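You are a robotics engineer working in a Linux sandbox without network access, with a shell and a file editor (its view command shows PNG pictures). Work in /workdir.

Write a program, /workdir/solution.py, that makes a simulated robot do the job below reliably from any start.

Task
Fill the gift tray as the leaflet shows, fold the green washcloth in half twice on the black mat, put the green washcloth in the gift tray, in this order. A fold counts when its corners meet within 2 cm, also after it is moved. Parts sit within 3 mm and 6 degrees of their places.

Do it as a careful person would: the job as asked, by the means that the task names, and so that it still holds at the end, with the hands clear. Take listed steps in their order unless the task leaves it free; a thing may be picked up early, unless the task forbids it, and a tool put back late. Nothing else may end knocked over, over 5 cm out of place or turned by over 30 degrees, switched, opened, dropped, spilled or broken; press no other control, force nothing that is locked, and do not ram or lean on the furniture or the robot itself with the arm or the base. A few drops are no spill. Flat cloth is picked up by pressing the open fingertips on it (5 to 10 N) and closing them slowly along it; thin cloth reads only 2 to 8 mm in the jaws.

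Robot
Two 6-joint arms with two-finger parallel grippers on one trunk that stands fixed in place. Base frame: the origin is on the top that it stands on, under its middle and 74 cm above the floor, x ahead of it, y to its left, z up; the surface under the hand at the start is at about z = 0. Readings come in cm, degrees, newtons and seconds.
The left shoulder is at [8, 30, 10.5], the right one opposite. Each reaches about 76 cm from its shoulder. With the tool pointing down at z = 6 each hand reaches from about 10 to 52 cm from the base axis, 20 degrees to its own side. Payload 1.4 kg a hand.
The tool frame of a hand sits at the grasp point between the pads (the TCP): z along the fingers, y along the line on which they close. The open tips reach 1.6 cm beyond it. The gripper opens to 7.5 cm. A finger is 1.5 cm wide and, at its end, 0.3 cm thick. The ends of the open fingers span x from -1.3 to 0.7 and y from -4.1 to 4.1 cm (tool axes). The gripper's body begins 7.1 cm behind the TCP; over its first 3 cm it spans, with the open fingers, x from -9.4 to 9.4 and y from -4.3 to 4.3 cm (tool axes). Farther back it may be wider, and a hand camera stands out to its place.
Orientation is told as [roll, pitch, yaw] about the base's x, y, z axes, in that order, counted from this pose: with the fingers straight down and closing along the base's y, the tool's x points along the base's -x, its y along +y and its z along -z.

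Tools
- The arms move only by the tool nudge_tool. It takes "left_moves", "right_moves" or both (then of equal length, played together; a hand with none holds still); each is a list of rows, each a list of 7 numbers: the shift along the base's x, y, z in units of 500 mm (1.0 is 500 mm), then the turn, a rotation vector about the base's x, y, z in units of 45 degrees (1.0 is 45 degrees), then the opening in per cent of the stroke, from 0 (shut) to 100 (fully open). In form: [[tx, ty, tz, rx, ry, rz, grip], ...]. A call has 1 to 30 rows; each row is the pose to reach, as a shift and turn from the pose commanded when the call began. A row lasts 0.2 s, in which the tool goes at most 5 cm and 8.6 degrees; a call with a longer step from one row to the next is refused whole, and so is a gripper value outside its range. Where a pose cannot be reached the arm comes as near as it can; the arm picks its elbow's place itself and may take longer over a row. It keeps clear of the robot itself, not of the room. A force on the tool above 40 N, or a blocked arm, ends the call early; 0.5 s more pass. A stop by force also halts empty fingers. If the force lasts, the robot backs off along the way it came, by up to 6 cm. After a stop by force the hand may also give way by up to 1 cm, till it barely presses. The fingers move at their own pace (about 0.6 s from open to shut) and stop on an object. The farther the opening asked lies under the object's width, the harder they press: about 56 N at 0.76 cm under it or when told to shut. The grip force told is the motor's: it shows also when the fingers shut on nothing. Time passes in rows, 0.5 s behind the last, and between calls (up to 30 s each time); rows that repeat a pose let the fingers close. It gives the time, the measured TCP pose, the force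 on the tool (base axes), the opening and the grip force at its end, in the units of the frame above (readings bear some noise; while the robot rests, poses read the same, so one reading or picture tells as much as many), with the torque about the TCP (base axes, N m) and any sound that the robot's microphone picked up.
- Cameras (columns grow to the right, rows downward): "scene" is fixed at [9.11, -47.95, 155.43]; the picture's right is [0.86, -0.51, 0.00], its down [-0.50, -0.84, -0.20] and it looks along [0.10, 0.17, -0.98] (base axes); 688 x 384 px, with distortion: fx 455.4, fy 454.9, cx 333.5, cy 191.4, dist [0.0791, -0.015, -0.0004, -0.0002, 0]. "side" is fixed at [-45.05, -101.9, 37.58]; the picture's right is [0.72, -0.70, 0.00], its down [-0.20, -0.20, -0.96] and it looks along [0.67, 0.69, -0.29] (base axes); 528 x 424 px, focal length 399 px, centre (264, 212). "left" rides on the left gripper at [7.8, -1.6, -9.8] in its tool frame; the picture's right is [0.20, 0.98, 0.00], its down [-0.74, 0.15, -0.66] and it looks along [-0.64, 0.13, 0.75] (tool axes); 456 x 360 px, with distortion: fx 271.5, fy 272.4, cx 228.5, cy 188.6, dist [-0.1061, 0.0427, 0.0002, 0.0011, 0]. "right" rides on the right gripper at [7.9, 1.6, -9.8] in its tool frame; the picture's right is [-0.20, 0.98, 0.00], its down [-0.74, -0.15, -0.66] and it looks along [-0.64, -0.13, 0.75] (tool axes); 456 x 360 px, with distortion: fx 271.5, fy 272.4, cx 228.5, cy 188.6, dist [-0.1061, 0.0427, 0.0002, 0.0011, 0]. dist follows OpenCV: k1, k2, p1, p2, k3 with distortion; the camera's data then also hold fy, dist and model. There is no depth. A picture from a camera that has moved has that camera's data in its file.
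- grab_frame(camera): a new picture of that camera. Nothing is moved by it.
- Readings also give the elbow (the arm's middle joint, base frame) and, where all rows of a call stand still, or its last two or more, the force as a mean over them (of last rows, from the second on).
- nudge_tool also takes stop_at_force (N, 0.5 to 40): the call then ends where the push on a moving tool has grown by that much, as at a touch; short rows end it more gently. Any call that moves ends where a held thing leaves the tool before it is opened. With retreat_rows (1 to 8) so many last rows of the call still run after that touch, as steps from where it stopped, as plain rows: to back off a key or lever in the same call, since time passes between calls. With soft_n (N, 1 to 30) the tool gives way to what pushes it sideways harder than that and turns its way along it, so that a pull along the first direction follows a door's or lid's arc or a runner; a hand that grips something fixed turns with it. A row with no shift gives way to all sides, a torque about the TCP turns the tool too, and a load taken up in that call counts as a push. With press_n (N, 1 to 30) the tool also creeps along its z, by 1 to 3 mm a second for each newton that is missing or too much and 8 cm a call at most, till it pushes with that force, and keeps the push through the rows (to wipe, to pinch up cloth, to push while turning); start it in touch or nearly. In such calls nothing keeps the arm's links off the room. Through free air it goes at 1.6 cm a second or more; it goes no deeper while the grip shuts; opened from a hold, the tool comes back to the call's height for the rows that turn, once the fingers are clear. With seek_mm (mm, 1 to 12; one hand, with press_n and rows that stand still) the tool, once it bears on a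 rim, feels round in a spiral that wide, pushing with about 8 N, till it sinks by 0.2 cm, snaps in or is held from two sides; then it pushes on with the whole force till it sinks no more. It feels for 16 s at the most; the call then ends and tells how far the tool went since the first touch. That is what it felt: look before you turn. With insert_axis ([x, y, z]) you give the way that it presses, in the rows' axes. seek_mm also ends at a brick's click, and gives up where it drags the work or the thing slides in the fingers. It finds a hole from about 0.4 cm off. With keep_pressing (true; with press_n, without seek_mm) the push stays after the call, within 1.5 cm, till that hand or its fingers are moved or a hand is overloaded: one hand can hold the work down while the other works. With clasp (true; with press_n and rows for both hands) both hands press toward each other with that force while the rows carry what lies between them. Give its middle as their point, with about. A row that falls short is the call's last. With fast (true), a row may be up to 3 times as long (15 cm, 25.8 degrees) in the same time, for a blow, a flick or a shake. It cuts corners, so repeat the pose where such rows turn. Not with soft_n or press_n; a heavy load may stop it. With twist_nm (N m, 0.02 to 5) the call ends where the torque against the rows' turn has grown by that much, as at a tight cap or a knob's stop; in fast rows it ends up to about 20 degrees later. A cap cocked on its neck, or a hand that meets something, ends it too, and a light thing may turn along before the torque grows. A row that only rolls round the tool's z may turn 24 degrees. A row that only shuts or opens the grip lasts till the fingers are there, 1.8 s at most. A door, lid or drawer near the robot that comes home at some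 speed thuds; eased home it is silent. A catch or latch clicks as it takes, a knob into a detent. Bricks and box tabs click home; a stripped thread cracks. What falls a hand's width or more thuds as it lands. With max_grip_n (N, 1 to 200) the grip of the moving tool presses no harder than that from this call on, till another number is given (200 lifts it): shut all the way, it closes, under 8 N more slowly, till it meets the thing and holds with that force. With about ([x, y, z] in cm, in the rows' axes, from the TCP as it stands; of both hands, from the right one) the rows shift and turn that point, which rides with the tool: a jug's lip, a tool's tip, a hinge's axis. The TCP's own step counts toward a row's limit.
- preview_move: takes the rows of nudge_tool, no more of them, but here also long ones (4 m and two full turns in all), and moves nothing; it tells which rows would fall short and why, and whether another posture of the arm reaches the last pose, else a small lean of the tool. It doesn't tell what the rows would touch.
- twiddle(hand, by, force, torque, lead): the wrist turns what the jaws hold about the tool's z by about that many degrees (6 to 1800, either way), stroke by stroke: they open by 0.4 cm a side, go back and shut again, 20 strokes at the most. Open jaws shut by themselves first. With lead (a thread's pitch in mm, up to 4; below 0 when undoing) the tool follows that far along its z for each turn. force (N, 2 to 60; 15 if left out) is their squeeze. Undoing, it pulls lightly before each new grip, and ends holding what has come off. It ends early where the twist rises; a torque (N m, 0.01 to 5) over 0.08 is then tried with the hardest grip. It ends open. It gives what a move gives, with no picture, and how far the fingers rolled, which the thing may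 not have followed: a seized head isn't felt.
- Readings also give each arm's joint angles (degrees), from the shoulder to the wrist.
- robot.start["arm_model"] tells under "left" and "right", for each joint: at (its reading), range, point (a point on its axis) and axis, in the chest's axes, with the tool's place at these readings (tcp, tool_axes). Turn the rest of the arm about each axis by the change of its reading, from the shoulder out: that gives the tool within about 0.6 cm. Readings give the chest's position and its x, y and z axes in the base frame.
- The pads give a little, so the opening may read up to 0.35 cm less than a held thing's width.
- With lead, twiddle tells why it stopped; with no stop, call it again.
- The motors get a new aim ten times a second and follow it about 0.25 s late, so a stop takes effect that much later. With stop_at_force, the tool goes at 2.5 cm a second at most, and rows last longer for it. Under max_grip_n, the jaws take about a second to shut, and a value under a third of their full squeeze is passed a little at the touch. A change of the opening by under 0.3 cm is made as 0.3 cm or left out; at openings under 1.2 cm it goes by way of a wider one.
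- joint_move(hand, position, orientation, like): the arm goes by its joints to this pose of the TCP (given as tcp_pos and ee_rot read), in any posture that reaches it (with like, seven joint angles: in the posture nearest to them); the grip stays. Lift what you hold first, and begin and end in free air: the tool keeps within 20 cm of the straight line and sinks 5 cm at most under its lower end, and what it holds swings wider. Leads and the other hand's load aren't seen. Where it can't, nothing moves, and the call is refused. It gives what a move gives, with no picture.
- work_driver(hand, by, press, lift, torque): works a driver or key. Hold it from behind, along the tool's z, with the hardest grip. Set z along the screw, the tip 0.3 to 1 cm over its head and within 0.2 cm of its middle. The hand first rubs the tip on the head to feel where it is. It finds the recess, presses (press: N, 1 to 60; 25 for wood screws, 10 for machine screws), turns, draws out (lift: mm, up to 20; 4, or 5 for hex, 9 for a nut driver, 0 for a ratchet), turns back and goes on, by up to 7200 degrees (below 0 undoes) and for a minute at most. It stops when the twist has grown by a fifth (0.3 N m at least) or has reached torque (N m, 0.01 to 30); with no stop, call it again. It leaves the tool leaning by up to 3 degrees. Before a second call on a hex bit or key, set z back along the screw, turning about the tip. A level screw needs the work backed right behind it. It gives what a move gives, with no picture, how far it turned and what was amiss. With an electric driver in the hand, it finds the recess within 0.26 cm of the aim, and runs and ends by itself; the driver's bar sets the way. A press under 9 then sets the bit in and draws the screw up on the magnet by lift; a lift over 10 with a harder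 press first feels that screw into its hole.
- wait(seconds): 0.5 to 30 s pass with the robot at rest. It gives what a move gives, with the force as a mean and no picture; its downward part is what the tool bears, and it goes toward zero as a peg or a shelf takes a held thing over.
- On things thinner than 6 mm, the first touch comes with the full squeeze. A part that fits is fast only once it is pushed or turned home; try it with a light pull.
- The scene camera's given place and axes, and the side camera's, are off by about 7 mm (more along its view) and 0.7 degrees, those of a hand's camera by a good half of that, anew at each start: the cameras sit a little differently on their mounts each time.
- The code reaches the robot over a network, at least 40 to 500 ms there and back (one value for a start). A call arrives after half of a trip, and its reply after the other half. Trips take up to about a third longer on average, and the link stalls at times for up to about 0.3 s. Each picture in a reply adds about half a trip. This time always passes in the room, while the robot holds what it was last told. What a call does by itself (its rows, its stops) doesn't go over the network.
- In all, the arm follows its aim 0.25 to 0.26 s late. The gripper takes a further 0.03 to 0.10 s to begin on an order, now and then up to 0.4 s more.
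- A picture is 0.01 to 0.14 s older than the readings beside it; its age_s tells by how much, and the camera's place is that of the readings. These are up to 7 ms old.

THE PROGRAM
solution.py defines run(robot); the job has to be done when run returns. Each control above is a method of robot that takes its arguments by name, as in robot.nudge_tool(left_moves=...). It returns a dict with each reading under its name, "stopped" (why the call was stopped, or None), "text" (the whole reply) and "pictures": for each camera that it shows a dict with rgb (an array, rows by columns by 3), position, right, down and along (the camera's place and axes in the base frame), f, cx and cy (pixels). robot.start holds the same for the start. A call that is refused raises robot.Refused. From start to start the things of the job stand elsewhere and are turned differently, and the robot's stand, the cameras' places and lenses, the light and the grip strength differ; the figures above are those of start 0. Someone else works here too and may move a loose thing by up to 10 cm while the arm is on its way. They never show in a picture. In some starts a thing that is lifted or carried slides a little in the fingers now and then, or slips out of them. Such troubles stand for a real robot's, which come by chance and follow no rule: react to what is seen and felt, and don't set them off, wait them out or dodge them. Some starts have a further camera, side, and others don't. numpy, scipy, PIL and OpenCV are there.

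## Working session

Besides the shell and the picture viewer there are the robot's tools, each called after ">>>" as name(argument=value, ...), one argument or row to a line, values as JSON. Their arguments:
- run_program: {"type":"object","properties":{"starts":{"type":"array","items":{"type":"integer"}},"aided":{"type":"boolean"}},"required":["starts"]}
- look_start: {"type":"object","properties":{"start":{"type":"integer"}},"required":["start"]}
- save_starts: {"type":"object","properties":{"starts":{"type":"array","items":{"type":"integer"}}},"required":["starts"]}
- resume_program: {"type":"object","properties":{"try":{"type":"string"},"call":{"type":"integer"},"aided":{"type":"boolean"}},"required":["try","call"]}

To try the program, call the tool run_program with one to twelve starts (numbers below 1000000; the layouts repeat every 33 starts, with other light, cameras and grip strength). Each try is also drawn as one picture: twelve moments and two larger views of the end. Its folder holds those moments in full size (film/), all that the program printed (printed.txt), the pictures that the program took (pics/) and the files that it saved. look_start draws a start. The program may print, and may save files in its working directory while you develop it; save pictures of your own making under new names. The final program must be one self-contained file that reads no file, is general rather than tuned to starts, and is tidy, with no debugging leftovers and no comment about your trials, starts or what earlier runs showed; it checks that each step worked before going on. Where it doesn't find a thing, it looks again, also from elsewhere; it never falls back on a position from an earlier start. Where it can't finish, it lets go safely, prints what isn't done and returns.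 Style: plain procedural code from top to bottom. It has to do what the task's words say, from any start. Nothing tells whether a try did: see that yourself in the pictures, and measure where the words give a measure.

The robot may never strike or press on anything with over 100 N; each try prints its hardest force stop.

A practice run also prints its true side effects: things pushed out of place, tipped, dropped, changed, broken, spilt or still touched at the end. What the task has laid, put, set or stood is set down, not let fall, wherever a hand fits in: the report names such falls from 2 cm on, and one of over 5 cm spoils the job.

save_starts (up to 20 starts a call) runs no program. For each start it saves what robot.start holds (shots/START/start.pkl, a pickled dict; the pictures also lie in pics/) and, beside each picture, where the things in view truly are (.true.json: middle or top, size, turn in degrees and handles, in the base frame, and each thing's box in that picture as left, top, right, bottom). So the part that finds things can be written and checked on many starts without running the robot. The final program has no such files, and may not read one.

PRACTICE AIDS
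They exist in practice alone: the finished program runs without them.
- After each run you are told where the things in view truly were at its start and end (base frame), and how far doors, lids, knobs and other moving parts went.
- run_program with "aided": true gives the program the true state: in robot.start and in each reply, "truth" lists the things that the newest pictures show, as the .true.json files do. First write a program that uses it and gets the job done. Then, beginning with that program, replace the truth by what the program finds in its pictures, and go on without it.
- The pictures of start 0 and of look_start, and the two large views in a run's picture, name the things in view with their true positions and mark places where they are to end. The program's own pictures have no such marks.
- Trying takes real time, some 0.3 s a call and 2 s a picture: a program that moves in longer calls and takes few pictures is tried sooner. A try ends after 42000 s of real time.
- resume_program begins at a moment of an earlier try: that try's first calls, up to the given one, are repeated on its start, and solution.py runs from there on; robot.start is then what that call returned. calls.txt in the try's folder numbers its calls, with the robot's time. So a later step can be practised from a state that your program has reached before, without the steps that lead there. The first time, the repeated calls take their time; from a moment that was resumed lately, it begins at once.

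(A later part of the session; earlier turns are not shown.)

```bash
cd /workdir && ls && wc -l src/*.py && cmp solution.py final_v1.py && echo same
```

```text
__pycache__
all.txt
build.sh
c35.pkl
c38.pkl
cal.pkl
cal2.pkl
cs.py
cv.py
ed.py
fallen016.pkl
final_v1.py
fits016.pkl
geo.py
layouts.pkl
lint.py
mont.py
mv.py
o1.txt
o2.txt
off.py
pics
rp.py
runs
shots
sm.py
sm2.py
solution.py
src
src_bak_ctx10
src_bak_ctx6
src_bak_ctx7
start0
t1.py
t10.py
t11.py
t12.py
t13.py
t14.py
t15.py
t16.py
t17.py
t18.py
t19.py
t2.py
t20.py
t21.py
t22.py
t23.py
t24.py
t25.py
t26.py
t27.py
t28.py
t29.py
t3.py
t30.py
t31.py
t32.py
t33.py
t34.py
t35.py
t36.py
t37.py
t38.py
t39.py
t4.py
t40.py
t41.py
t42.py
t43.py
t44.py
t45.py
t46.py
t47.py
t48.py
t49.py
t5.py
t50.py
t51.py
t52.py
t53.py
t54.py
t55.py
t56.py
t57.py
t58.py
t59.py
t6.py
t60.py
t61.py
t62.py
t63.py
t64.py
t65.py
t66.py
t67.py
t68.py
t69.py
t7.py
t70.py
t71.py
t72.py
t8.py
t9.py
up.py
v
   264 src/a_core.py
   337 src/b_fit.py
   223 src/c_motion.py
   333 src/d_find.py
    46 src/dev.py
    62 src/dev0.py
   129 src/e_survey.py
    36 src/exp.py
   350 src/f_parts.py
   391 src/g_cloth.py
    33 src/w_run.py
    30 src/x1.py
    59 src/x10.py
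    49 src/x2.py
    73 src/x3.py
    71 src/x4.py
    80 src/x5.py
    12 src/x6.py
    25 src/x7.py
    24 src/x8.py
     0 src/x9.py
    23 src/xlib.py
  2650 total
same
```

```bash
cd /workdir && cat src/g_cloth.py
```

```text
# ---------------------------------------------------------------- seeing the washcloth
# The cloth's corners are listed near left, near right, far right, far left.

def nearest_hand(point):
    return min(SIDE, key=lambda hand: norm(point - state.base[hand]))


def rest_pose(hand):
    return eased(hand, [tool_pose(state.base[hand] * FLAT + [24, 0, 14], 0, 10)])[0]


def at_rest(hand):
    return norm(hand_pose(hand)[:3, 3] - rest_pose(hand)[:3, 3]) < 3


def rest(hands):
    """Lifts these hands out of the way, in front of their shoulders."""
    for hand in hands:
        if not at_rest(hand):
            travel({hand: rest_pose(hand)})


def work_alone(hand):
    rest([other for other in SIDE if other != hand])


def look_down_on(point, hand, turn):
    work_alone(hand)
    offset = (point - state.base[hand]) * FLAT
    short = np.interp(norm(offset), [20, 40], [0, 2.5])
    poses = eased(hand, tool_pose(point * FLAT - short * unit(offset) + 12 * UP,
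                                  heading(hand, point) + turn + np.array([0, 25, -25])))
    return look_from(hand, poses[np.minimum(clearance(hand, poses, OPEN), 1.5).argmax()])


def footprint(view, grid, layers):
    """Which of these places on the ground are under the cloth, and which are in sight."""
    pixels = [pixels_of(view, grid + height * UP) for height in (0.05, PILE_HEIGHT[layers] + 0.05)]
    green = np.min([sample(paint(view, 'cloth'), where) for where in pixels], 0) > 0.5
    seen = np.all([in_sight(view, where) for where in pixels], 0)
    _, labels, stats, _ = cv2.connectedComponentsWithStats(
        cv2.morphologyEx((green & seen).astype(np.uint8), cv2.MORPH_OPEN, np.ones((3, 3))))
    return (labels > 0) & (stats[labels, cv2.CC_STAT_AREA] > 150), seen


def outermost(view, grid, outward, layers):
    """The cloth's outermost point among these places, and whether it is in plain sight."""
    cloth, seen = footprint(view, grid, layers)
    if not cloth.any():
        return None, False
    reach = np.where(cloth, grid @ outward, -np.inf)
    point = grid[reach > reach.max() - 0.1].mean(0) + 0.05 * outward
    inside = reach.max() < (grid @ outward).max() - 0.5
    return point, inside and seen[norm(grid - point) < 0.7].all()


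def corner_near(view, guess, outward, layers, reach):
    steps = np.linspace(-reach, reach, int(20 * reach) + 1)
    corner, sure = outermost(view, guess + grid_of(steps, steps), outward, layers)
    return corner, sure and abs(corner - guess).max() < reach - 0.5


def find_corner(guess, outward, layers, hand):
    for turn in (0, 30, -30, 0, 30):
        view = look_down_on(guess, hand, turn)
        corner, sure = corner_near(view, guess, outward, layers, 8)
        if view.registered and sure:
            return corner
        if corner is None:
            guess = guess - 6 * outward
        elif view.registered:
            guess = corner
    raise GiveUp('a corner of the washcloth is not to be seen')


def see_cloth(guesses, layers):
    """Looks down on each corner of the cloth and returns them; a bad fold shows as a long side."""
    found = np.zeros((4, 3))
    for hand in sorted(SIDE, key=at_rest):
        for k, outward in enumerate(diagonals_of(guesses)):
            if nearest_hand(guesses[k]) == hand:
                found[k] = from_mat(find_corner(guesses[k], outward, layers, hand))
    log('SEEN', layers, (found + TRUE_MAT())[:, :2].ravel(), sides_of(found), cloth_truth())
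    sides = sides_of(found)
    if (sides > 1.06 * PILE_SIDES[layers]).any() or (sides < PILE_SIDES[layers] - 4.5).any():
        raise GiveUp(f'the washcloth does not lie square: its sides are {sides.round(1)} cm')
    return on_mat(found)


def axes_of(corners):
    """The cloth's directions away from the robot and to its left."""
    ahead, left = CORNER_SIGNS[:, :2].T @ corners * FLAT
    ahead = unit(unit(ahead) + np.cross(unit(left), UP))
    return ahead, np.cross(UP, ahead)


def diagonals_of(corners):
    return unit(CORNER_SIGNS[:, :2] @ np.array(axes_of(corners)))


def sides_of(corners):
    """The lengths of the near, right, far and left side."""
    return norm(corners - np.roll(corners, -1, 0))


# ---------------------------------------------------------------- handling the washcloth

def turned(direction, angle):
    return Rotation.from_rotvec(UP * angle, degrees=True).apply(direction)


def tips_pose(point, inward, side, lean, tilt=0.0):
    """The hand with its tips on the point, closing along inward and facing to one side of it.

    The tilt lifts the inner finger.
    """
    level = tool_pose(point, yaw_of(inward) + 90 * side, lean)[..., :3, :3]
    turn = Rotation.from_rotvec(np.cross(inward, UP) * tilt, degrees=True).as_matrix() @ level
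    return make_pose(point - TIP * turn[..., 2], turn)


def tips_of(hand):
    return apply(hand_pose(hand), [0, 0, TIP])


def pinch_pose(pinch, gap, height=0.0):
    """The hand at this gap, with the inner finger on the cloth and the outer one on the mat."""
    style, gap = pinch.style, max(gap, 0.8)
    tilt = min(np.arcsin(min(style.pile / gap, 1)), np.radians(style.tilt))
    rise = max(gap / 2 * np.sin(tilt), 0.6 * style.pile - gap / 2 * np.sin(tilt))
    back = gap / 2 * np.cos(tilt) - style.lead * (pinch.opening - gap)
    return tips_pose(pinch.inner - back * pinch.inward + (height + rise) * UP,
                     pinch.inward, pinch.side, pinch.lean, np.degrees(tilt))


def margin_at(edge, inward, style):
    """How far beside the cloth the outer finger can stand without hooking the mat's edge."""
    margins = np.arange(0.45, style.margin + 0.01, 0.05)
    fits = (abs(from_mat(edge - margins[:, None] * inward)) < MAT_SIZE / 2 - 0.45)[:, :2].all(1)
    return margins[fits].max(initial=margins[0])


def landing(pinch):
    """Where the tips go, and their direction there, to lay the source corner on the target."""
    offset, inward = pinch.inner - pinch.source, pinch.inward
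    if pinch.folds:
        way = unit(pinch.target - pinch.source)
        offset, inward = offset - 2 * (offset @ way) * way, 2 * (inward @ way) * way - inward
    else:
        offset, inward = turned(offset, pinch.turn), turned(inward, pinch.turn)
    return pinch.target + offset + pinch.shift, inward


def plan_pinch(hand, layers, edge, inward, attempt, **aims):
    """How the hand best stands to pinch the cloth at this point of its edge and to lay it down.

    It reaches further in after a miss, and where the outstretched arm gives way more.
    """
    style, leans = PINCHES[layers], np.arange(-12, 43, 3)
    extra = 0.2 * attempt + np.interp(norm(edge - state.base[hand]), [45, 62], [0, 0.7])

    def best_lean(*poses):
        poses = np.array(poses)
        room = np.min([clearance(hand, row, style.depth + 1) for row in poses], 0)
        costs = (((leans - style.lean) / 15) ** 2 + 10 * np.maximum(0.8 - room, 0)
                 + 100 * ~reachable(hand, poses).all(0))
        return leans[costs.argmin()], costs.min()

    options = []
    for side, skew in product((1, -1), (0, 10, -10, 20, -20, 30, -30)):
        way = turned(inward, skew)
        depth = min(style.depth + extra + abs(skew) / 35, OPEN - style.margin)
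        pinch = SimpleNamespace(layers=layers, style=style, edge=edge, inward=way, side=side,
                                inner=edge + depth * way, lean=leans,
                                opening=depth + margin_at(edge, way, style), **aims)
        tips, direction = landing(pinch)
        pinch.lean, first = best_lean(pinch_pose(pinch, pinch.opening + 0.8),
                                      pinch_pose(pinch, 0, 1))
        pinch.last_lean, last = best_lean(tips_pose(tips, direction, side, leans),
                                          tips_pose(tips + 2 * UP, direction, side, leans))
        options.append((first + last + (skew / 10) ** 2, pinch))
    cost, pinch = min(options, key=lambda option: option[0])
    if cost > 100:
        raise GiveUp('the washcloth is out of reach')
    return pinch


def hover(pinches):
    """Brings the open hands just over their edges and measures those anew.

    Returns the pictures, or None if an edge is not where it was seen.
    """
    for hand, pinch in pinches.items():
        if norm(pinch.edge - state.base[hand]) > 55:
            look_down_on(pinch.edge, hand, 0)
    state.opening.update({hand: pinch.opening for hand, pinch in pinches.items()})
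    travel({hand: eased(hand, [pinch_pose(pinch, pinch.opening, 3)])[0]
            for hand, pinch in pinches.items()})
    views = {hand: look(hand) for hand in pinches}
    offsets = grid_of(np.linspace(-4, 4, 81), np.linspace(-0.5, 0.5, 11))
    for hand, pinch in pinches.items():
        register(views[hand])
        strip = pinch.edge + offsets @ [pinch.inward, np.cross(UP, pinch.inward), UP]
        edge, sure = outermost(views[hand], strip, -pinch.inward, pinch.layers)
        off = np.inf if edge is None else (edge - pinch.edge) @ pinch.inward
        log('hover', hand, 'lean', pinch.lean, pinch.last_lean, sure, 'off %.2f open %.2f' % (off, pinch.opening), 'reg %.2f %d' % (views[hand].fit.share, views[hand].fit.count))
        if abs(off) > 1.5:
            return None
        edge = pinch.edge + sure * off * pinch.inward
        depth = finger_gap(hand) - margin_at(edge, pinch.inward, pinch.style)
        pinch.inner = edge + depth * pinch.inward
    return views


def close_on(pinches, views):
    """Presses the open fingertips on the cloth and sweeps the outer finger to the inner one."""
    goals = {hand: aim(views[hand], pinch_pose(pinch, pinch.opening, 1.0))
             for hand, pinch in pinches.items()}
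    follow({hand: [goal] for hand, goal in goals.items()})
    settle(goals, 0.2)
    force = max(pinch.style.force for pinch in pinches.values())
    press_down(pinches, force, 5, max_grip_n=200)
    log('touch', *[tips_of(hand) - pinch_pose(pinch, pinch.opening)[:3] @ [0, 0, TIP, 1] for hand, pinch in pinches.items()])
    state.opening.update({hand: 0.0 for hand in pinches})
    for _ in range(4):
        count, rows = max(int((max(map(finger_gap, pinches)) - 1.6) / 0.35), 0), {}
        for hand, pinch in pinches.items():
            gaps = np.linspace(finger_gap(hand), min(finger_gap(hand), 1.6), count + 1)
            poses = np.array([pinch_pose(pinch, gap) for gap in [*gaps, gaps[-1]]])
            rows[hand] = rows_for(poses[0], poses[1:], np.r_[gaps[1:], 0])
        if not nudge(rows, press_n=force, insert_axis=DOWN):
            break
    log('pinched', *[(tips_of(hand) - pinch.inner, finger_gap(hand)) for hand, pinch in pinches.items()])


def spread_out(hand, inward, style):
    """Lets go with the inner finger standing, so that the outer one smooths the edge flat."""
    gaps = np.linspace(1.3, style.depth + 1, 9)
    state.opening[hand] = gaps[-1]
    nudge({hand: rows_for(np.eye(4), translation(-(gaps[:, None] - 0.8) / 2 * inward), gaps)})
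    log('opened', dev_look(hand))
    follow({hand: eased(hand, [shifted(hand_pose(hand), 7 * UP)])}, step=2)


def take_cloth(pinches):
    """Pinches the cloth with these hands; if one gets no good hold, all let go again."""
    views = hover(pinches)
    if views is None:
        return False
    close_on(pinches, views)
    if all(pinch.style.gap < finger_gap(hand) < 2 for hand, pinch in pinches.items()):
        return True
    for hand, pinch in pinches.items():
        spread_out(hand, pinch.inward, pinch.style)
    return False


def carry(paths, step=3.5):
    """Takes the pinched cloth along these paths; returns whether every hand still holds it."""
    for _ in range(4):
        stopped = follow(paths, step)
        if min(finger_gap(hand) for hand in paths) < 0.12:
            return False
        if not stopped:
            break
        done = min(norm(path[:, :3, 3] - hand_pose(hand)[:3, 3]).argmin()
                   for hand, path in paths.items())
        paths = {hand: path[min(done + 1, len(path) - 1):] for hand, path in paths.items()}
    return True


def lift_off(hands):
    """Opens the fingers a little and draws them up out of the cloth."""
    lifts, gaps = np.array([0.1, 0.2, 0.3, 1, 2.5, 4.5, 7]), np.array([1.4, 2.2, 3, 3, 3, 3, 3])
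    state.opening.update({hand: gaps[-1] for hand in hands})
    paths = {hand: eased(hand, shifted(hand_pose(hand), lifts[:, None] * UP)) for hand in hands}
    if nudge({hand: rows_for(hand_pose(hand), path, gaps) for hand, path in paths.items()}):
        follow({hand: path[-1:] for hand, path in paths.items()})


def arc_of(hand, pinch, first):
    """The way from the pinch over the cloth to the landing."""
    shares = np.linspace(0, 1, 17)[1:, None]
    last = tips_pose(*landing(pinch), pinch.side, pinch.last_lean)
    lifts = pinch.height * np.minimum(2.5 * np.minimum(shares, 1 - shares), 1)
    return eased(hand, shifted(between(first, last, len(shares)), lifts * UP))


def fold_over(pinches):
    """Lays the pinched edge on the opposite one, which is measured again on the way.

    If the cloth slips out of a hand, it is laid back and False is returned.
    """
    firsts = {hand: tips_pose(tips_of(hand), pinch.inward, pinch.side, pinch.lean)
              for hand, pinch in pinches.items()}
    if not carry({hand: arc_of(hand, pinch, firsts[hand])[:11] for hand, pinch in pinches.items()}):
        follow({hand: eased(hand, [shifted(first, 6 * UP), shifted(first, 0.5 * UP)])
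                for hand, first in firsts.items()})
        lift_off(list(pinches))
        return False
    arcs = {}
    for hand, pinch in pinches.items():
        view = look(hand)
        if register(view):
            corner, sure = corner_near(view, pinch.target, pinch.outward, pinch.layers, 2.5)
            log('target', hand, sure, corner is not None and corner - pinch.target)
            if sure:
                pinch.target = corner
        arcs[hand] = aim(view, arc_of(hand, pinch, firsts[hand])[11:])
    carry(arcs)
    settle({hand: arc[-1] for hand, arc in arcs.items()}, 0.25)
    log('landed', *[(hand_pose(hand)[:3, 3] - arc[-1, :3, 3], finger_gap(hand)) for hand, arc in arcs.items()])
    lift_off(list(pinches))
    return True


def first_fold(corners):
    """Folds the far half onto the near half with both hands; returns the new outline."""
    for attempt in range(PINCH_ATTEMPTS):
        ahead, left = axes_of(corners)
        pinches = {
            hand: plan_pinch(hand, 1, corners[far] - 1.3 * SIDE[hand] * left, -ahead, attempt,
                             folds=True, height=8, source=corners[far], target=corners[near],
                             outward=diagonals_of(corners)[near],
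                             shift=-1.4 * ahead - inset * left + 1.0 * UP)
            for hand, near, far, inset in (('left', 0, 3, 0.7), ('right', 1, 2, 0.0))}
        if take_cloth(pinches) and fold_over(pinches):
            return see_cloth((corners + corners[[0, 1, 1, 0]]) / 2, 2)
        corners = see_cloth(corners, 1)
    raise GiveUp('the washcloth cannot be pinched')


def second_fold(corners):
    """Folds the left half onto the right half with the left hand; returns the new outline."""
    for attempt in range(PINCH_ATTEMPTS):
        ahead, left = axes_of(corners)
        work_alone('left')
        pinch = plan_pinch('left', 2, corners[0] + 6.1 * ahead, -left, attempt,
                           folds=True, height=9, source=corners[0], target=corners[1],
                           outward=diagonals_of(corners)[1], shift=-1.7 * left + 1.7 * UP)
        if take_cloth({'left': pinch}) and fold_over({'left': pinch}):
            return see_cloth((corners + corners[[1, 1, 2, 2]]) / 2, 4)
        corners = see_cloth(corners, 2)
    raise GiveUp('the folded washcloth cannot be pinched')


def lay_in_bay(hand, pinch):
    """Lifts the pinched edge high over the tray's wall and draws it down onto the bay's floor.

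    Returns False if the cloth slips out as it is lifted.
    """
    first, (last, inward), height = tips_of(hand), landing(pinch), pinch.height
    across = np.cross(pinch.inward, UP) * ((last - first) @ np.cross(pinch.inward, UP))
    steps = [(first + 0.15 * across, height / 2 + 1, pinch.inward, pinch.style.tilt),
             (first + 0.5 * across - pinch.inward, height, pinch.inward, 20),
             (first + across - 5 * pinch.inward, height, inward, 15),
             (last + 8 * pinch.inward, height, inward, 15),
             (last + 4 * pinch.inward, 0.7 * height + 0.5, inward, 12),
             (last + 1.5 * pinch.inward, 3.2, inward, 8), (last, last[2], inward, 5)]
    path = eased(hand, [tips_pose(point * FLAT + level * UP, way, pinch.side, pinch.last_lean, tilt)
                        for point, level, way, tilt in steps])
    lifted = carry({hand: path[:4]}, step=2)
    if lifted and carry({hand: path[4:]}, step=2):
        press_down([hand], 4, 2)
    log('laid', tips_of(hand) - last, finger_gap(hand), dev_look(hand))
    spread_out(hand, inward, pinch.style)
    return lifted


def put_in_tray(corners):
    """Takes the folded cloth by its loose corners and lays it in the bay.

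    Hanging from that corner it twists, so the hand turns the other way.
    """
    goals = on_tray(BAY_CENTRE + CORNER_SIGNS * 6.7)
    for attempt in range(PINCH_ATTEMPTS):
        ahead, left = axes_of(corners)
        hand = 'right' if norm(corners[1] - state.base['right']) < 35 else 'left'
        work_alone(hand)
        pinch = plan_pinch(hand, 4, corners[1] + 2.4 * ahead, left, attempt,
                           folds=False, height=9, source=corners[1], target=goals[1],
                           turn=tray_yaw() - yaw_of(ahead) - TWIST,
                           shift=0.8 * ahead - 0.3 * left + 1.3 * UP)
        if take_cloth({hand: pinch}) and lay_in_bay(hand, pinch):
            if to_box(see_cloth(goals, 4), *bay_box()).max() > 1.0:
                raise GiveUp("the washcloth hangs over the bay's wall")
            return
        corners = see_cloth(corners, 4)
    raise GiveUp('the folded washcloth cannot be pinched')
```

```bash
cd /workdir && sed -n 1,120p src/a_core.py && ls runs/020_start112 runs/020_start112/film && ls runs/020_start112/pics | tail -40 && tail -40 runs/020_start112/calls.txt
```

```text
"""Fill the gift tray, fold the washcloth twice and lay it in the tray.

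Lengths are in cm. A pose is a 4 x 4 matrix in the base frame. The arms' readings are
a few degrees off, so every hand picture of the tray or the mat refines a model of that
error, and all poses below are true poses unless they are called 'read'.
"""
from itertools import combinations, permutations, product
from types import SimpleNamespace

import cv2
import numpy as np
from scipy.spatial.transform import Rotation

# The robot.
SIDE = {'left': 1, 'right': -1}
UP = np.array([0.0, 0.0, 1.0])
DOWN = [0, 0, -1]
FLAT = np.array([1.0, 1.0, 0.0])
POINTING_DOWN = np.diag([-1.0, 1.0, -1.0])
SHOULDER_RADIUS, UPPER_ARM, FOREARM, WRIST_LINK = 2.0, 26.4, 25.23, 7.46
WRIST_CENTRE = np.array([-4.4, 0.0, -16.5])
JOINT_LOW = np.radians([-140, -80, 14, -84, -80, -113])
JOINT_HIGH = np.radians([140, 110, 152, 84, 80, 113])
ELBOW_OFFSET = np.radians(13.75)
OPEN = 7.5
TIP = 1.4
FINGER_ENDS = np.array([[-0.7, 0.0, TIP], [0.7, 0.0, TIP]])
REACH = 68
TABLE_BACK = -9
MAST_RADIUS = 4.8
FOOT_SIZE = np.array([7.5, 20.5, 4.0])

# The things of the job.
TRAY_SIZE = np.array([24.4, 28.4, 2.8])
TRAY_WALL = 0.6
STRIP_EDGE = -6.4
BAY_CENTRE = np.array([0.0, 3.6, 0.6])
BAY_SIZE = np.array([23.2, 20.0, 30.0])
RECESSES = np.array([[x, -10.3, 2.65] for x in (9.0, 3.0, -3.0, -9.0)])
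RECESS_RADIUS = 2.59
MAT_SIZE = np.array([31.0, 32.0, 0.3])
LEAFLET_SIZE, PROP_SIZE = np.array([32.0, 42.0, 1.0]), np.array([32.0, 27.0, 16.0])
LEAFLET_SLOPE = np.radians(57)
DRAWING_CENTRE, DRAWING_SCALE = np.array([6.55, -10.1, 0.0]), 0.443
CLOTH_SIZE = np.array([28.3, 28.3, 0.6])
CORNER_SIGNS = np.array([[-1, 1, 0], [-1, -1, 0], [1, -1, 0], [1, 1, 0]])
CANDLES = ('blue', 'purple', 'cream', 'pink')
SIZES = {'glass': (2.5, 3.5), **{colour: (2.07, 5.95) for colour in CANDLES}}
WICK, ROUNDING = 0.8, 0.05
GRIP_HEIGHT = {'glass': 3.4, **{colour: 5.2 for colour in CANDLES}}
SEAT_HEIGHT = {'glass': 1.6, **{colour: 2.15 for colour in CANDLES}}
PILE_HEIGHT = {1: 0.6, 2: 1.0, 4: 2.0}
PILE_SIDES = {layers: CLOTH_SIZE[0] / np.array(parts)
              for layers, parts in ((1, [1, 1, 1, 1]), (2, [1, 2, 1, 2]), (4, [2, 2, 2, 2]))}

# How cloth of one, two and four layers is pinched at an edge.
#   depth, margin: how far in the inner finger stands, and how far out the outer one
#   pile, tilt: how much higher the inner finger stands, and the greatest tilt for that
#   lead: by what share of the stroke the hand runs ahead, since the soft arm lags
#   lean, force, gap: the hand's lean, its push, and the least gap of a good pinch
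PINCHES = {
    1: SimpleNamespace(depth=3.2, margin=1.1, pile=0.3, tilt=5, lead=0.12,
                       lean=18, force=7, gap=0.29),
    2: SimpleNamespace(depth=3.6, margin=1.4, pile=0.5, tilt=10, lead=0.0,
                       lean=3, force=7, gap=0.55),
    4: SimpleNamespace(depth=5.2, margin=1.3, pile=1.25, tilt=22, lead=0.05,
                       lean=5, force=4, gap=0.62)}
PINCH_ATTEMPTS = 5

# By how many degrees the folded cloth twists as it hangs from its corner.
TWIST = 5

# Hue and its spread (degrees), least and greatest saturation, least brightness.
COLOURS = {'glass': (15, 17, 0.2, 2, 0.12), 'wood': (31, 6, 0.32, 2, 0.12),
           'cloth': (135, 45, 0.13, 2, 0.12), 'blue': (212, 14, 0.3, 2, 0.2),
           'purple': (265, 20, 0.25, 2, 0.2), 'pink': (339, 18, 0.2, 2, 0.25),
           'cream': (48, 18, 0.075, 0.3, 0.33)}

# The hand's lean as it takes a fallen part, and as it lets that part rock onto its foot.
RIGHTING_LEANS = 45, -33

# How far from its middle an end of a fallen part is judged, and how uneven a foot looks at most.
PLAIN_FOOT = {'glass': (2.0, 0.52), 'blue': (0.9, 0.12), 'purple': (0.9, 0.12),
              'cream': (0.9, 0.055), 'pink': (0.9, 0.12)}

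# A grasp that costs more than this has too little room for comfort.
TIGHT = 100

# A part whose place is known better than this is sure; any other is worth a closer look.
SURE = 1.2

# What the pictures refine: name -> how far off it may be at first (cm and radians).
ARM_DOUBT = [1.0, 0.5, 0.5] + list(np.radians([0.4, 1.0, 0.6, 0.8, 0.6, 2.7, 2.2, 2.7]))
MOUNT_DOUBT = [0.4, 0.4, 0.4] + list(np.radians([0.6] * 3))
FIXED_DOUBT = [0.8, 0.8, 0.8] + list(np.radians([0.8] * 3))
PLACE_DOUBT = [2.5, 2.5, np.radians(4)]
DOUBT = {'left': ARM_DOUBT, 'right': ARM_DOUBT,
         'left camera': MOUNT_DOUBT, 'right camera': MOUNT_DOUBT,
         'scene camera': FIXED_DOUBT, 'side camera': FIXED_DOUBT,
         'tray': PLACE_DOUBT, 'mat': PLACE_DOUBT}
PLAY = [0.12, 0.12, 0.12] + list(np.radians([0.3] * 3))
SLOT = {name: np.arange(end - len(DOUBT[name]), end)
        for name, end in zip(DOUBT, np.cumsum([len(d) for d in DOUBT.values()]))}

state = SimpleNamespace()


class GiveUp(Exception):
    """A step cannot be finished."""


def changed(thing, **changes):
    return SimpleNamespace(**{**vars(thing), **changes})


# ---------------------------------------------------------------- poses and kinematics

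def norm(vectors):
    return np.linalg.norm(vectors, axis=-1)

runs/020_start112:
calls.txt
film
film.png
pics
printed.txt
solution.py

runs/020_start112/film:
00_0s.png
01_24s.png
02_56s.png
03_74s.png
04_100s.png
05_123s.png
06_159s.png
07_191s.png
08_227s.png
09_272s.png
10_343s.png
11_391s.png
183_right.json
183_right.png
185_left.json
185_left.png
186_right.json
186_right.png
192_left.json
192_left.png
193_right.json
193_right.png
200_left.json
200_left.png
202_left.json
202_left.png
204_left.json
204_left.png
206_left.json
206_left.png
208_left.json
208_left.png
215_left.json
215_left.png
221_left.json
221_left.png
223_left.json
223_left.png
225_left.json
225_left.png
227_left.json
227_left.png
229_left.json
229_left.png
240_left.json
240_left.png
242_left.json
242_left.png
246_right.json
246_right.png
248_right.json
248_right.png
176 321.6 s nudge_tool
177 321.8 s grab_frame
178 322.8 s nudge_tool
179 323.6 s nudge_tool
180 325.2 s nudge_tool
181 332.7 s nudge_tool
182 335.7 s nudge_tool
183 335.8 s grab_frame
184 337.6 s nudge_tool
185 338.5 s nudge_tool
186 340.5 s nudge_tool
187 342.5 s nudge_tool
188 342.6 s grab_frame
189 347.8 s nudge_tool
190 347.9 s grab_frame
191 350.2 s nudge_tool
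192 350.3 s grab_frame
193 352.6 s nudge_tool
194 352.7 s grab_frame
195 355.4 s nudge_tool
196 355.5 s grab_frame
197 356.6 s nudge_tool
198 358.3 s nudge_tool
199 361.5 s nudge_tool
200 364.9 s nudge_tool
201 367.0 s nudge_tool
202 368.1 s nudge_tool
203 370.5 s nudge_tool
204 371.9 s nudge_tool
205 374.6 s nudge_tool
206 374.7 s grab_frame
207 376.9 s nudge_tool
208 377.0 s grab_frame
209 379.7 s nudge_tool
210 383.0 s nudge_tool
211 383.1 s grab_frame
212 386.1 s nudge_tool
213 386.2 s grab_frame
214 389.7 s nudge_tool
215 391.4 s nudge_tool
```

```bash
cd /workdir && cat src/dev.py src/xlib.py src/w_run.py build.sh mont.py sm.py; cat src/x8.py
```

```text
# ======================= development wrapper (not part of the final program)
import os, pickle, builtins, traceback, time as _time
np.set_printoptions(precision=2, suppress=True, linewidth=220)
_out = open('out.txt', 'w')
def cloth_truth():
    t = true('green washcloth')
    if not t: return ''
    c = np.array(t[0]['own_corners']); d = np.linalg.norm(c[:, None, :2] - c[:, :2], axis=2)
    return 'TRUE %s f1 %.1f %.1f all %.1f' % (c.tolist(), d[0, 3], d[1, 2], d.max())
def log(*a): builtins.print(*a, file=_out, flush=True)
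def print(*a, **k): log('PRINT', *a); builtins.print(*a, **k)
START = int(os.getcwd().split('start')[-1].split('_')[0]) if 'start' in os.getcwd() else 0
LOG = []; TRUTH = {}; TAG = ['']
def true(name): return TRUTH.get(name, [])
def snapshot(): return {k: pickle.loads(pickle.dumps(v)) for k, v in vars(state).items() if k not in ('robot', 'greys', 'reading', 'views')}
class Spy:
    def __init__(s, robot):
        s.robot = robot; s.start = robot.start; s.n = 0; s.last = s.lean(robot.start); s.see(robot.start)
        LOG.append(dict(kind='start', start={k: v for k, v in robot.start.items()}))
    def lean(s, r): return {k: v for k, v in r.items() if k not in ('pictures', 'truth', 'text', 'arm_model')}
    def see(s, r):
        if r.get('truth'):
            for n in {t['name'] for t in r['truth']}: TRUTH[n] = [t for t in r['truth'] if t['name'] == n]
    def __getattr__(s, name):
        if name == 'Refused': return s.robot.Refused
        def call(**k):
            t = _time.time(); r = getattr(s.robot, name)(**k); s.n += 1; s.see(r)
            if name == 'grab_frame':
                import inspect
                who = '<'.join(f.function for f in inspect.stack(0)[1:5] if f.function not in ('look', 'call'))
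                LOG.append(dict(kind='pic', n=s.n, cam=k['camera'], tag=TAG[0], who=who, pic=r['pictures'][k['camera']], truth=r.get('truth'), r=s.last, state=snapshot()))
                log(f"#{s.n} pic {k['camera']} {who}")
            elif name != 'preview_move':
                s.last = s.lean(r); hs = [h for h in SIDE if h + '_moves' in k] or list(SIDE)
                extra = r["text"].split("chest axes")[-1].split("]]", 1)[-1].replace("\n", " ").strip()[:260]
                n = len(k.get(hs[0] + '_moves', []))
                LOG.append(dict(kind='move', n=s.n, args=k, r=s.last, extra=extra))
                log(f"#{s.n} t={r['time_s']} {n}r {_time.time()-t:.0f}s", {a: b for a, b in k.items() if 'moves' not in a} or '', *[f"| {h[0]} {r[h+'_tcp_pos']} {r[h+'_ee_rot']} F{r[h+'_force']} g{r[h+'_finger_gap']}" for h in hs], r['stopped'] or '', extra)
            return r
        return call
def run(robot):
    try: MAIN(Spy(robot))
    except Exception: log(traceback.format_exc()); builtins.print('EXC', traceback.format_exc()[-300:])
    finally: pickle.dump(LOG, open('log.pkl', 'wb'))
def TRUE_MAT(): return np.array([29.8, 1.5 + 30 * (START % 33 in (13, 19, 24)), 0])
def dev_look(hand): look(hand); return ''
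def dev_setup(robot):
    start_up(robot)
    for h in SIDE: register_fingers(make_view(h, robot.start['pictures'][h]))
    global DY
    DY = dy = 30 if START % 33 in (13, 19, 24) else 0
    state.estimate[SLOT['tray']] = [28.8, -32 + dy, 0]; state.estimate[SLOT['mat']] = [29.8, 1.5 + dy, 0]
    u = unit(np.array([17, 0, 26.5])); state.leaflet = make_pose(np.array([55.7, -25 + dy, 13.3]), np.column_stack([np.cross([0, 1, 0], u), [0, 1, 0], u]))
    for t in true('votive glass') + sum([true(c + ' votive candle') for c in ('blue', 'purple', 'cream', 'pink')], []):
        state.parts.append(SimpleNamespace(foot=np.r_[t['centre'][:2], 0], radius=t['size'][0] / 2, height=t['size'][2], wick=0))
    return dy
def mine(P): return apply(flat_pose(known('mat')) @ np.linalg.inv(flat_pose([29.8, 1.5 + DY, 0])), P)
def dev_calibrate():
    for k, (l, r) in enumerate([(((22, 17, 13), -30, 5), ((24, -16, 13), 30, 5)), (((38, 19, 12), -70, 10), ((36, -18, 13), 70, 15)), (((40, 15, 11), 0, 15), ((38, -12, 12), 10, 20))]):
        if DY: l, r = [(((26, 45, 13), 20, 5), ((22, 5, 13), 60, 10)), (((38, 45, 12), -40, 10), ((34, 0, 13), 70, 20)), (((38, 24, 11), 20, 15), ((24, 16, 12), 70, 25))][k]
        travel({'left': tool_pose(*l), 'right': tool_pose(*r)}, OPEN)
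        for h in SIDE: register(look(h), sweep=45 if k == 0 else 0)
def cloth(tag, cams=('scene',)):
    TAG[0] = tag
    for c in cams: look(c)
    t = true('green washcloth')[0]; c = np.array(t['own_corners']); TAG[0] = ''
    d = np.linalg.norm(c[:, None] - c, axis=2)
    log('CLOTH', tag, c.tolist(), 'top', t['top_z'], 'open', t.get('lies_open'), 'f1 %.1f %.1f all %.1f' % (d[0, 3], d[1, 2], d.max()), 'outline', np.array(t['corners'])[:, :2].tolist())
    return mine(c)
# ---------------------------------------------------------------- the job

def clear_hands():
    """Sets down whatever a hand still holds, and takes both hands back to where they began."""
    for hand in SIDE:
        if state.opening[hand] == 0:
            if finger_gap(hand) > 0.12:
                press_down([hand], 5, 30)
            grip([hand], [min(finger_gap(hand) + 1.5, OPEN)] * 2)
            follow({hand: eased(hand, [backed_off(hand_pose(hand), 7)])}, step=2)
    for hand in sorted(SIDE, key=at_rest):
        travel({hand: state.home[hand]}, OPEN)


def run(robot):
    start_up(robot)
    to_do = ['fill the gift tray', 'fold the washcloth', 'fold it again', 'put it in the tray']
    try:
        find_tray_and_mat()
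        fill_tray()
        to_do.pop(0)
        corners = first_fold(see_cloth(on_mat(CORNER_SIGNS * CLOTH_SIZE / 2 + UP * MAT_SIZE[2]), 1))
        to_do.pop(0)
        corners = second_fold(corners)
        to_do.pop(0)
        put_in_tray(corners)
        print('Done: the tray is filled and the folded washcloth lies in it.')
    except (GiveUp, robot.Refused) as reason:
        print(f'Not done: {", ".join(to_do)} ({reason}).')
    try:
        clear_hands()
    except (GiveUp, robot.Refused) as reason:
        print(f'Not done: clear the hands ({reason}).')
#!/bin/bash
# build.sh            -> final program;  build.sh dev [exp.py] -> with logging wrapper
cd /workdir
if [ -z "$1" ]; then cat src/[a-w]_*.py | grep -v '^ *log(' | grep -v 'view.fit = fit' > solution.py
else (cat src/[a-w]_*.py; echo; echo "MAIN = globals().get('run')"; cat src/dev.py; [ -n "$2" ] && cat src/xlib.py src/$2) > solution.py; fi
python3 -m py_compile solution.py && echo built $(wc -l < solution.py) lines
import cv2,numpy as np,pickle
def montage(ims,cols,out=None):
    h=max(i.shape[0] for i in ims); w=max(i.shape[1] for i in ims)
    rows=(len(ims)+cols-1)//cols
    M=np.zeros((rows*h,cols*w,3),np.uint8)
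    for k,i in enumerate(ims):
        M[k//cols*h:k//cols*h+i.shape[0],k%cols*w:k%cols*w+i.shape[1]]=i
    if out: cv2.imwrite(out,M)
    return M
def lab(im,t):
    im=im.copy(); cv2.putText(im,str(t),(5,20),0,0.7,(0,255,255),2); return im
def start(s): return pickle.load(open(f'/workdir/shots/{s}/start.pkl','rb'))
# sm.py RUN [c|p]: summary of cloth / parts
import sys,re,glob,numpy as np
np.set_printoptions(precision=1,suppress=True,linewidth=200)
f=lambda a:' '.join('%.1f'%x for x in np.ravel(a))
for d in sorted(glob.glob('runs/%s_*'%sys.argv[1]),key=lambda d:int(d.split('start')[1].split('_')[0])):
    o=[]; nb=0
    for l in open(d+'/out.txt'):
        if 'c' in sys.argv[2]:
            if l.startswith('VARIANT'): o.append(l[8:].strip())
            if l.startswith('pinched'): o.append('g'+'/'.join(re.findall(r'\]\), ([\d.]+)\)',l)))
            if l.startswith('SEEN') and l[5] in'24' and 'TRUE' in l:
                c=np.array(eval(l.split('TRUE')[1].split('f1')[0]))
                if l[5]=='2': o.append('F1(%s|%s)'%(f((c[3]-c[0])[:2]),f((c[2]-c[1])[:2])))
                else: o.append('[%s|%s|%s]=%s'%(*[f((c[k]-c[1])[:2]) for k in(0,2,3)],l.split('all')[1].strip()))
            if l.startswith('WIPE'): o.append('\n      '+l.strip())
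        if 'p' in sys.argv[2]:
            if l.startswith('took'): o.append(l.split()[1][:2]+('' if 'True' in l else '-'))
            if l.startswith('bring'): nb+=1
            if l.startswith('lowered'): o.append('%d:%s'%(nb,l.split()[-1])); nb=0
            if l.startswith('sought'): o.append('S'+l.split()[-1])
        if l.startswith('PRINT') or 'Error' in l: o.append(l.strip())
        if 'force on the tool passed' in l or 'blocked' in l: o.append('STOP'+l.split()[0])
    print(d.split('start')[1],*o)
ORDER = [10, 11, 13, 19, 24, 3, 14, 15, 16, 17, 18, 20]
def own(): return np.array(true('green washcloth')[0]['own_corners'])
def rel(c): return (c[[0, 2, 3]] - c[1])[:, :2].ravel().round(1)
def wipe(hand, point, way, length, force):
    yaw = np.degrees(np.arctan2(way[1], way[0])) + 90
    travel({hand: eased(hand, [tool_pose(point + (TIP + 2) * UP, yaw, 5)])[0]}, 0.0); view = look(hand); register(view); a = own()
    follow({hand: [aim(view, tool_pose(point + (TIP + .6) * UP, yaw, 5))]}); press_down([hand], force, 6); p = tips_of(hand)
    nudge({hand: rows_for(np.eye(4), make_pose(np.linspace(0, length, 7)[1:, None] * way, np.eye(3)), 0.0)}, press_n=force, insert_axis=DOWN); q = tips_of(hand)
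    follow({hand: eased(hand, [shifted(hand_pose(hand), 7 * UP)])}, step=2); look(hand)
    log('WIPE', force, 'z %.1f' % p[2], 'went', (q - p).round(1), 'moved', (own() - a)[:, :2].ravel().round(1))
def MAIN(robot):
    n = ORDER.index(START)
    vars(PINCHES[2]).update([dict(lead=0, depth=4.3), dict(lead=-.1, depth=4.3), dict(lead=0, depth=3.6), dict(lead=0, depth=5.1)][n % 4])
    vars(PINCHES[4]).update([dict(), dict(lead=0), dict(lead=0.05, force=4, depth=5.2, tilt=22)][n % 3])
    log('VARIANT f2', n % 4, 'tr', n % 3)
    start_up(robot)
    try:
        find_tray_and_mat(); fill_tray()
    except GiveUp as reason: print('not done:', reason)
    except Exception: log(traceback.format_exc())
    corners = put_in_tray(second_fold(first_fold(see_cloth(on_mat(CORNER_SIGNS * CLOTH_SIZE / 2 + UP * MAT_SIZE[2]), 1))))
    ahead, left = axes_of(corners); hand = nearest_hand(corners[1]); work_alone(hand)
    wipe(hand, corners[1] * [1, 1, 0] + 3 * ahead + (4, 7)[n // 2 % 2] * left + 2.8 * UP, -left, 1.5, (2, 5)[n % 2])
    rest(SIDE); look('scene')
```

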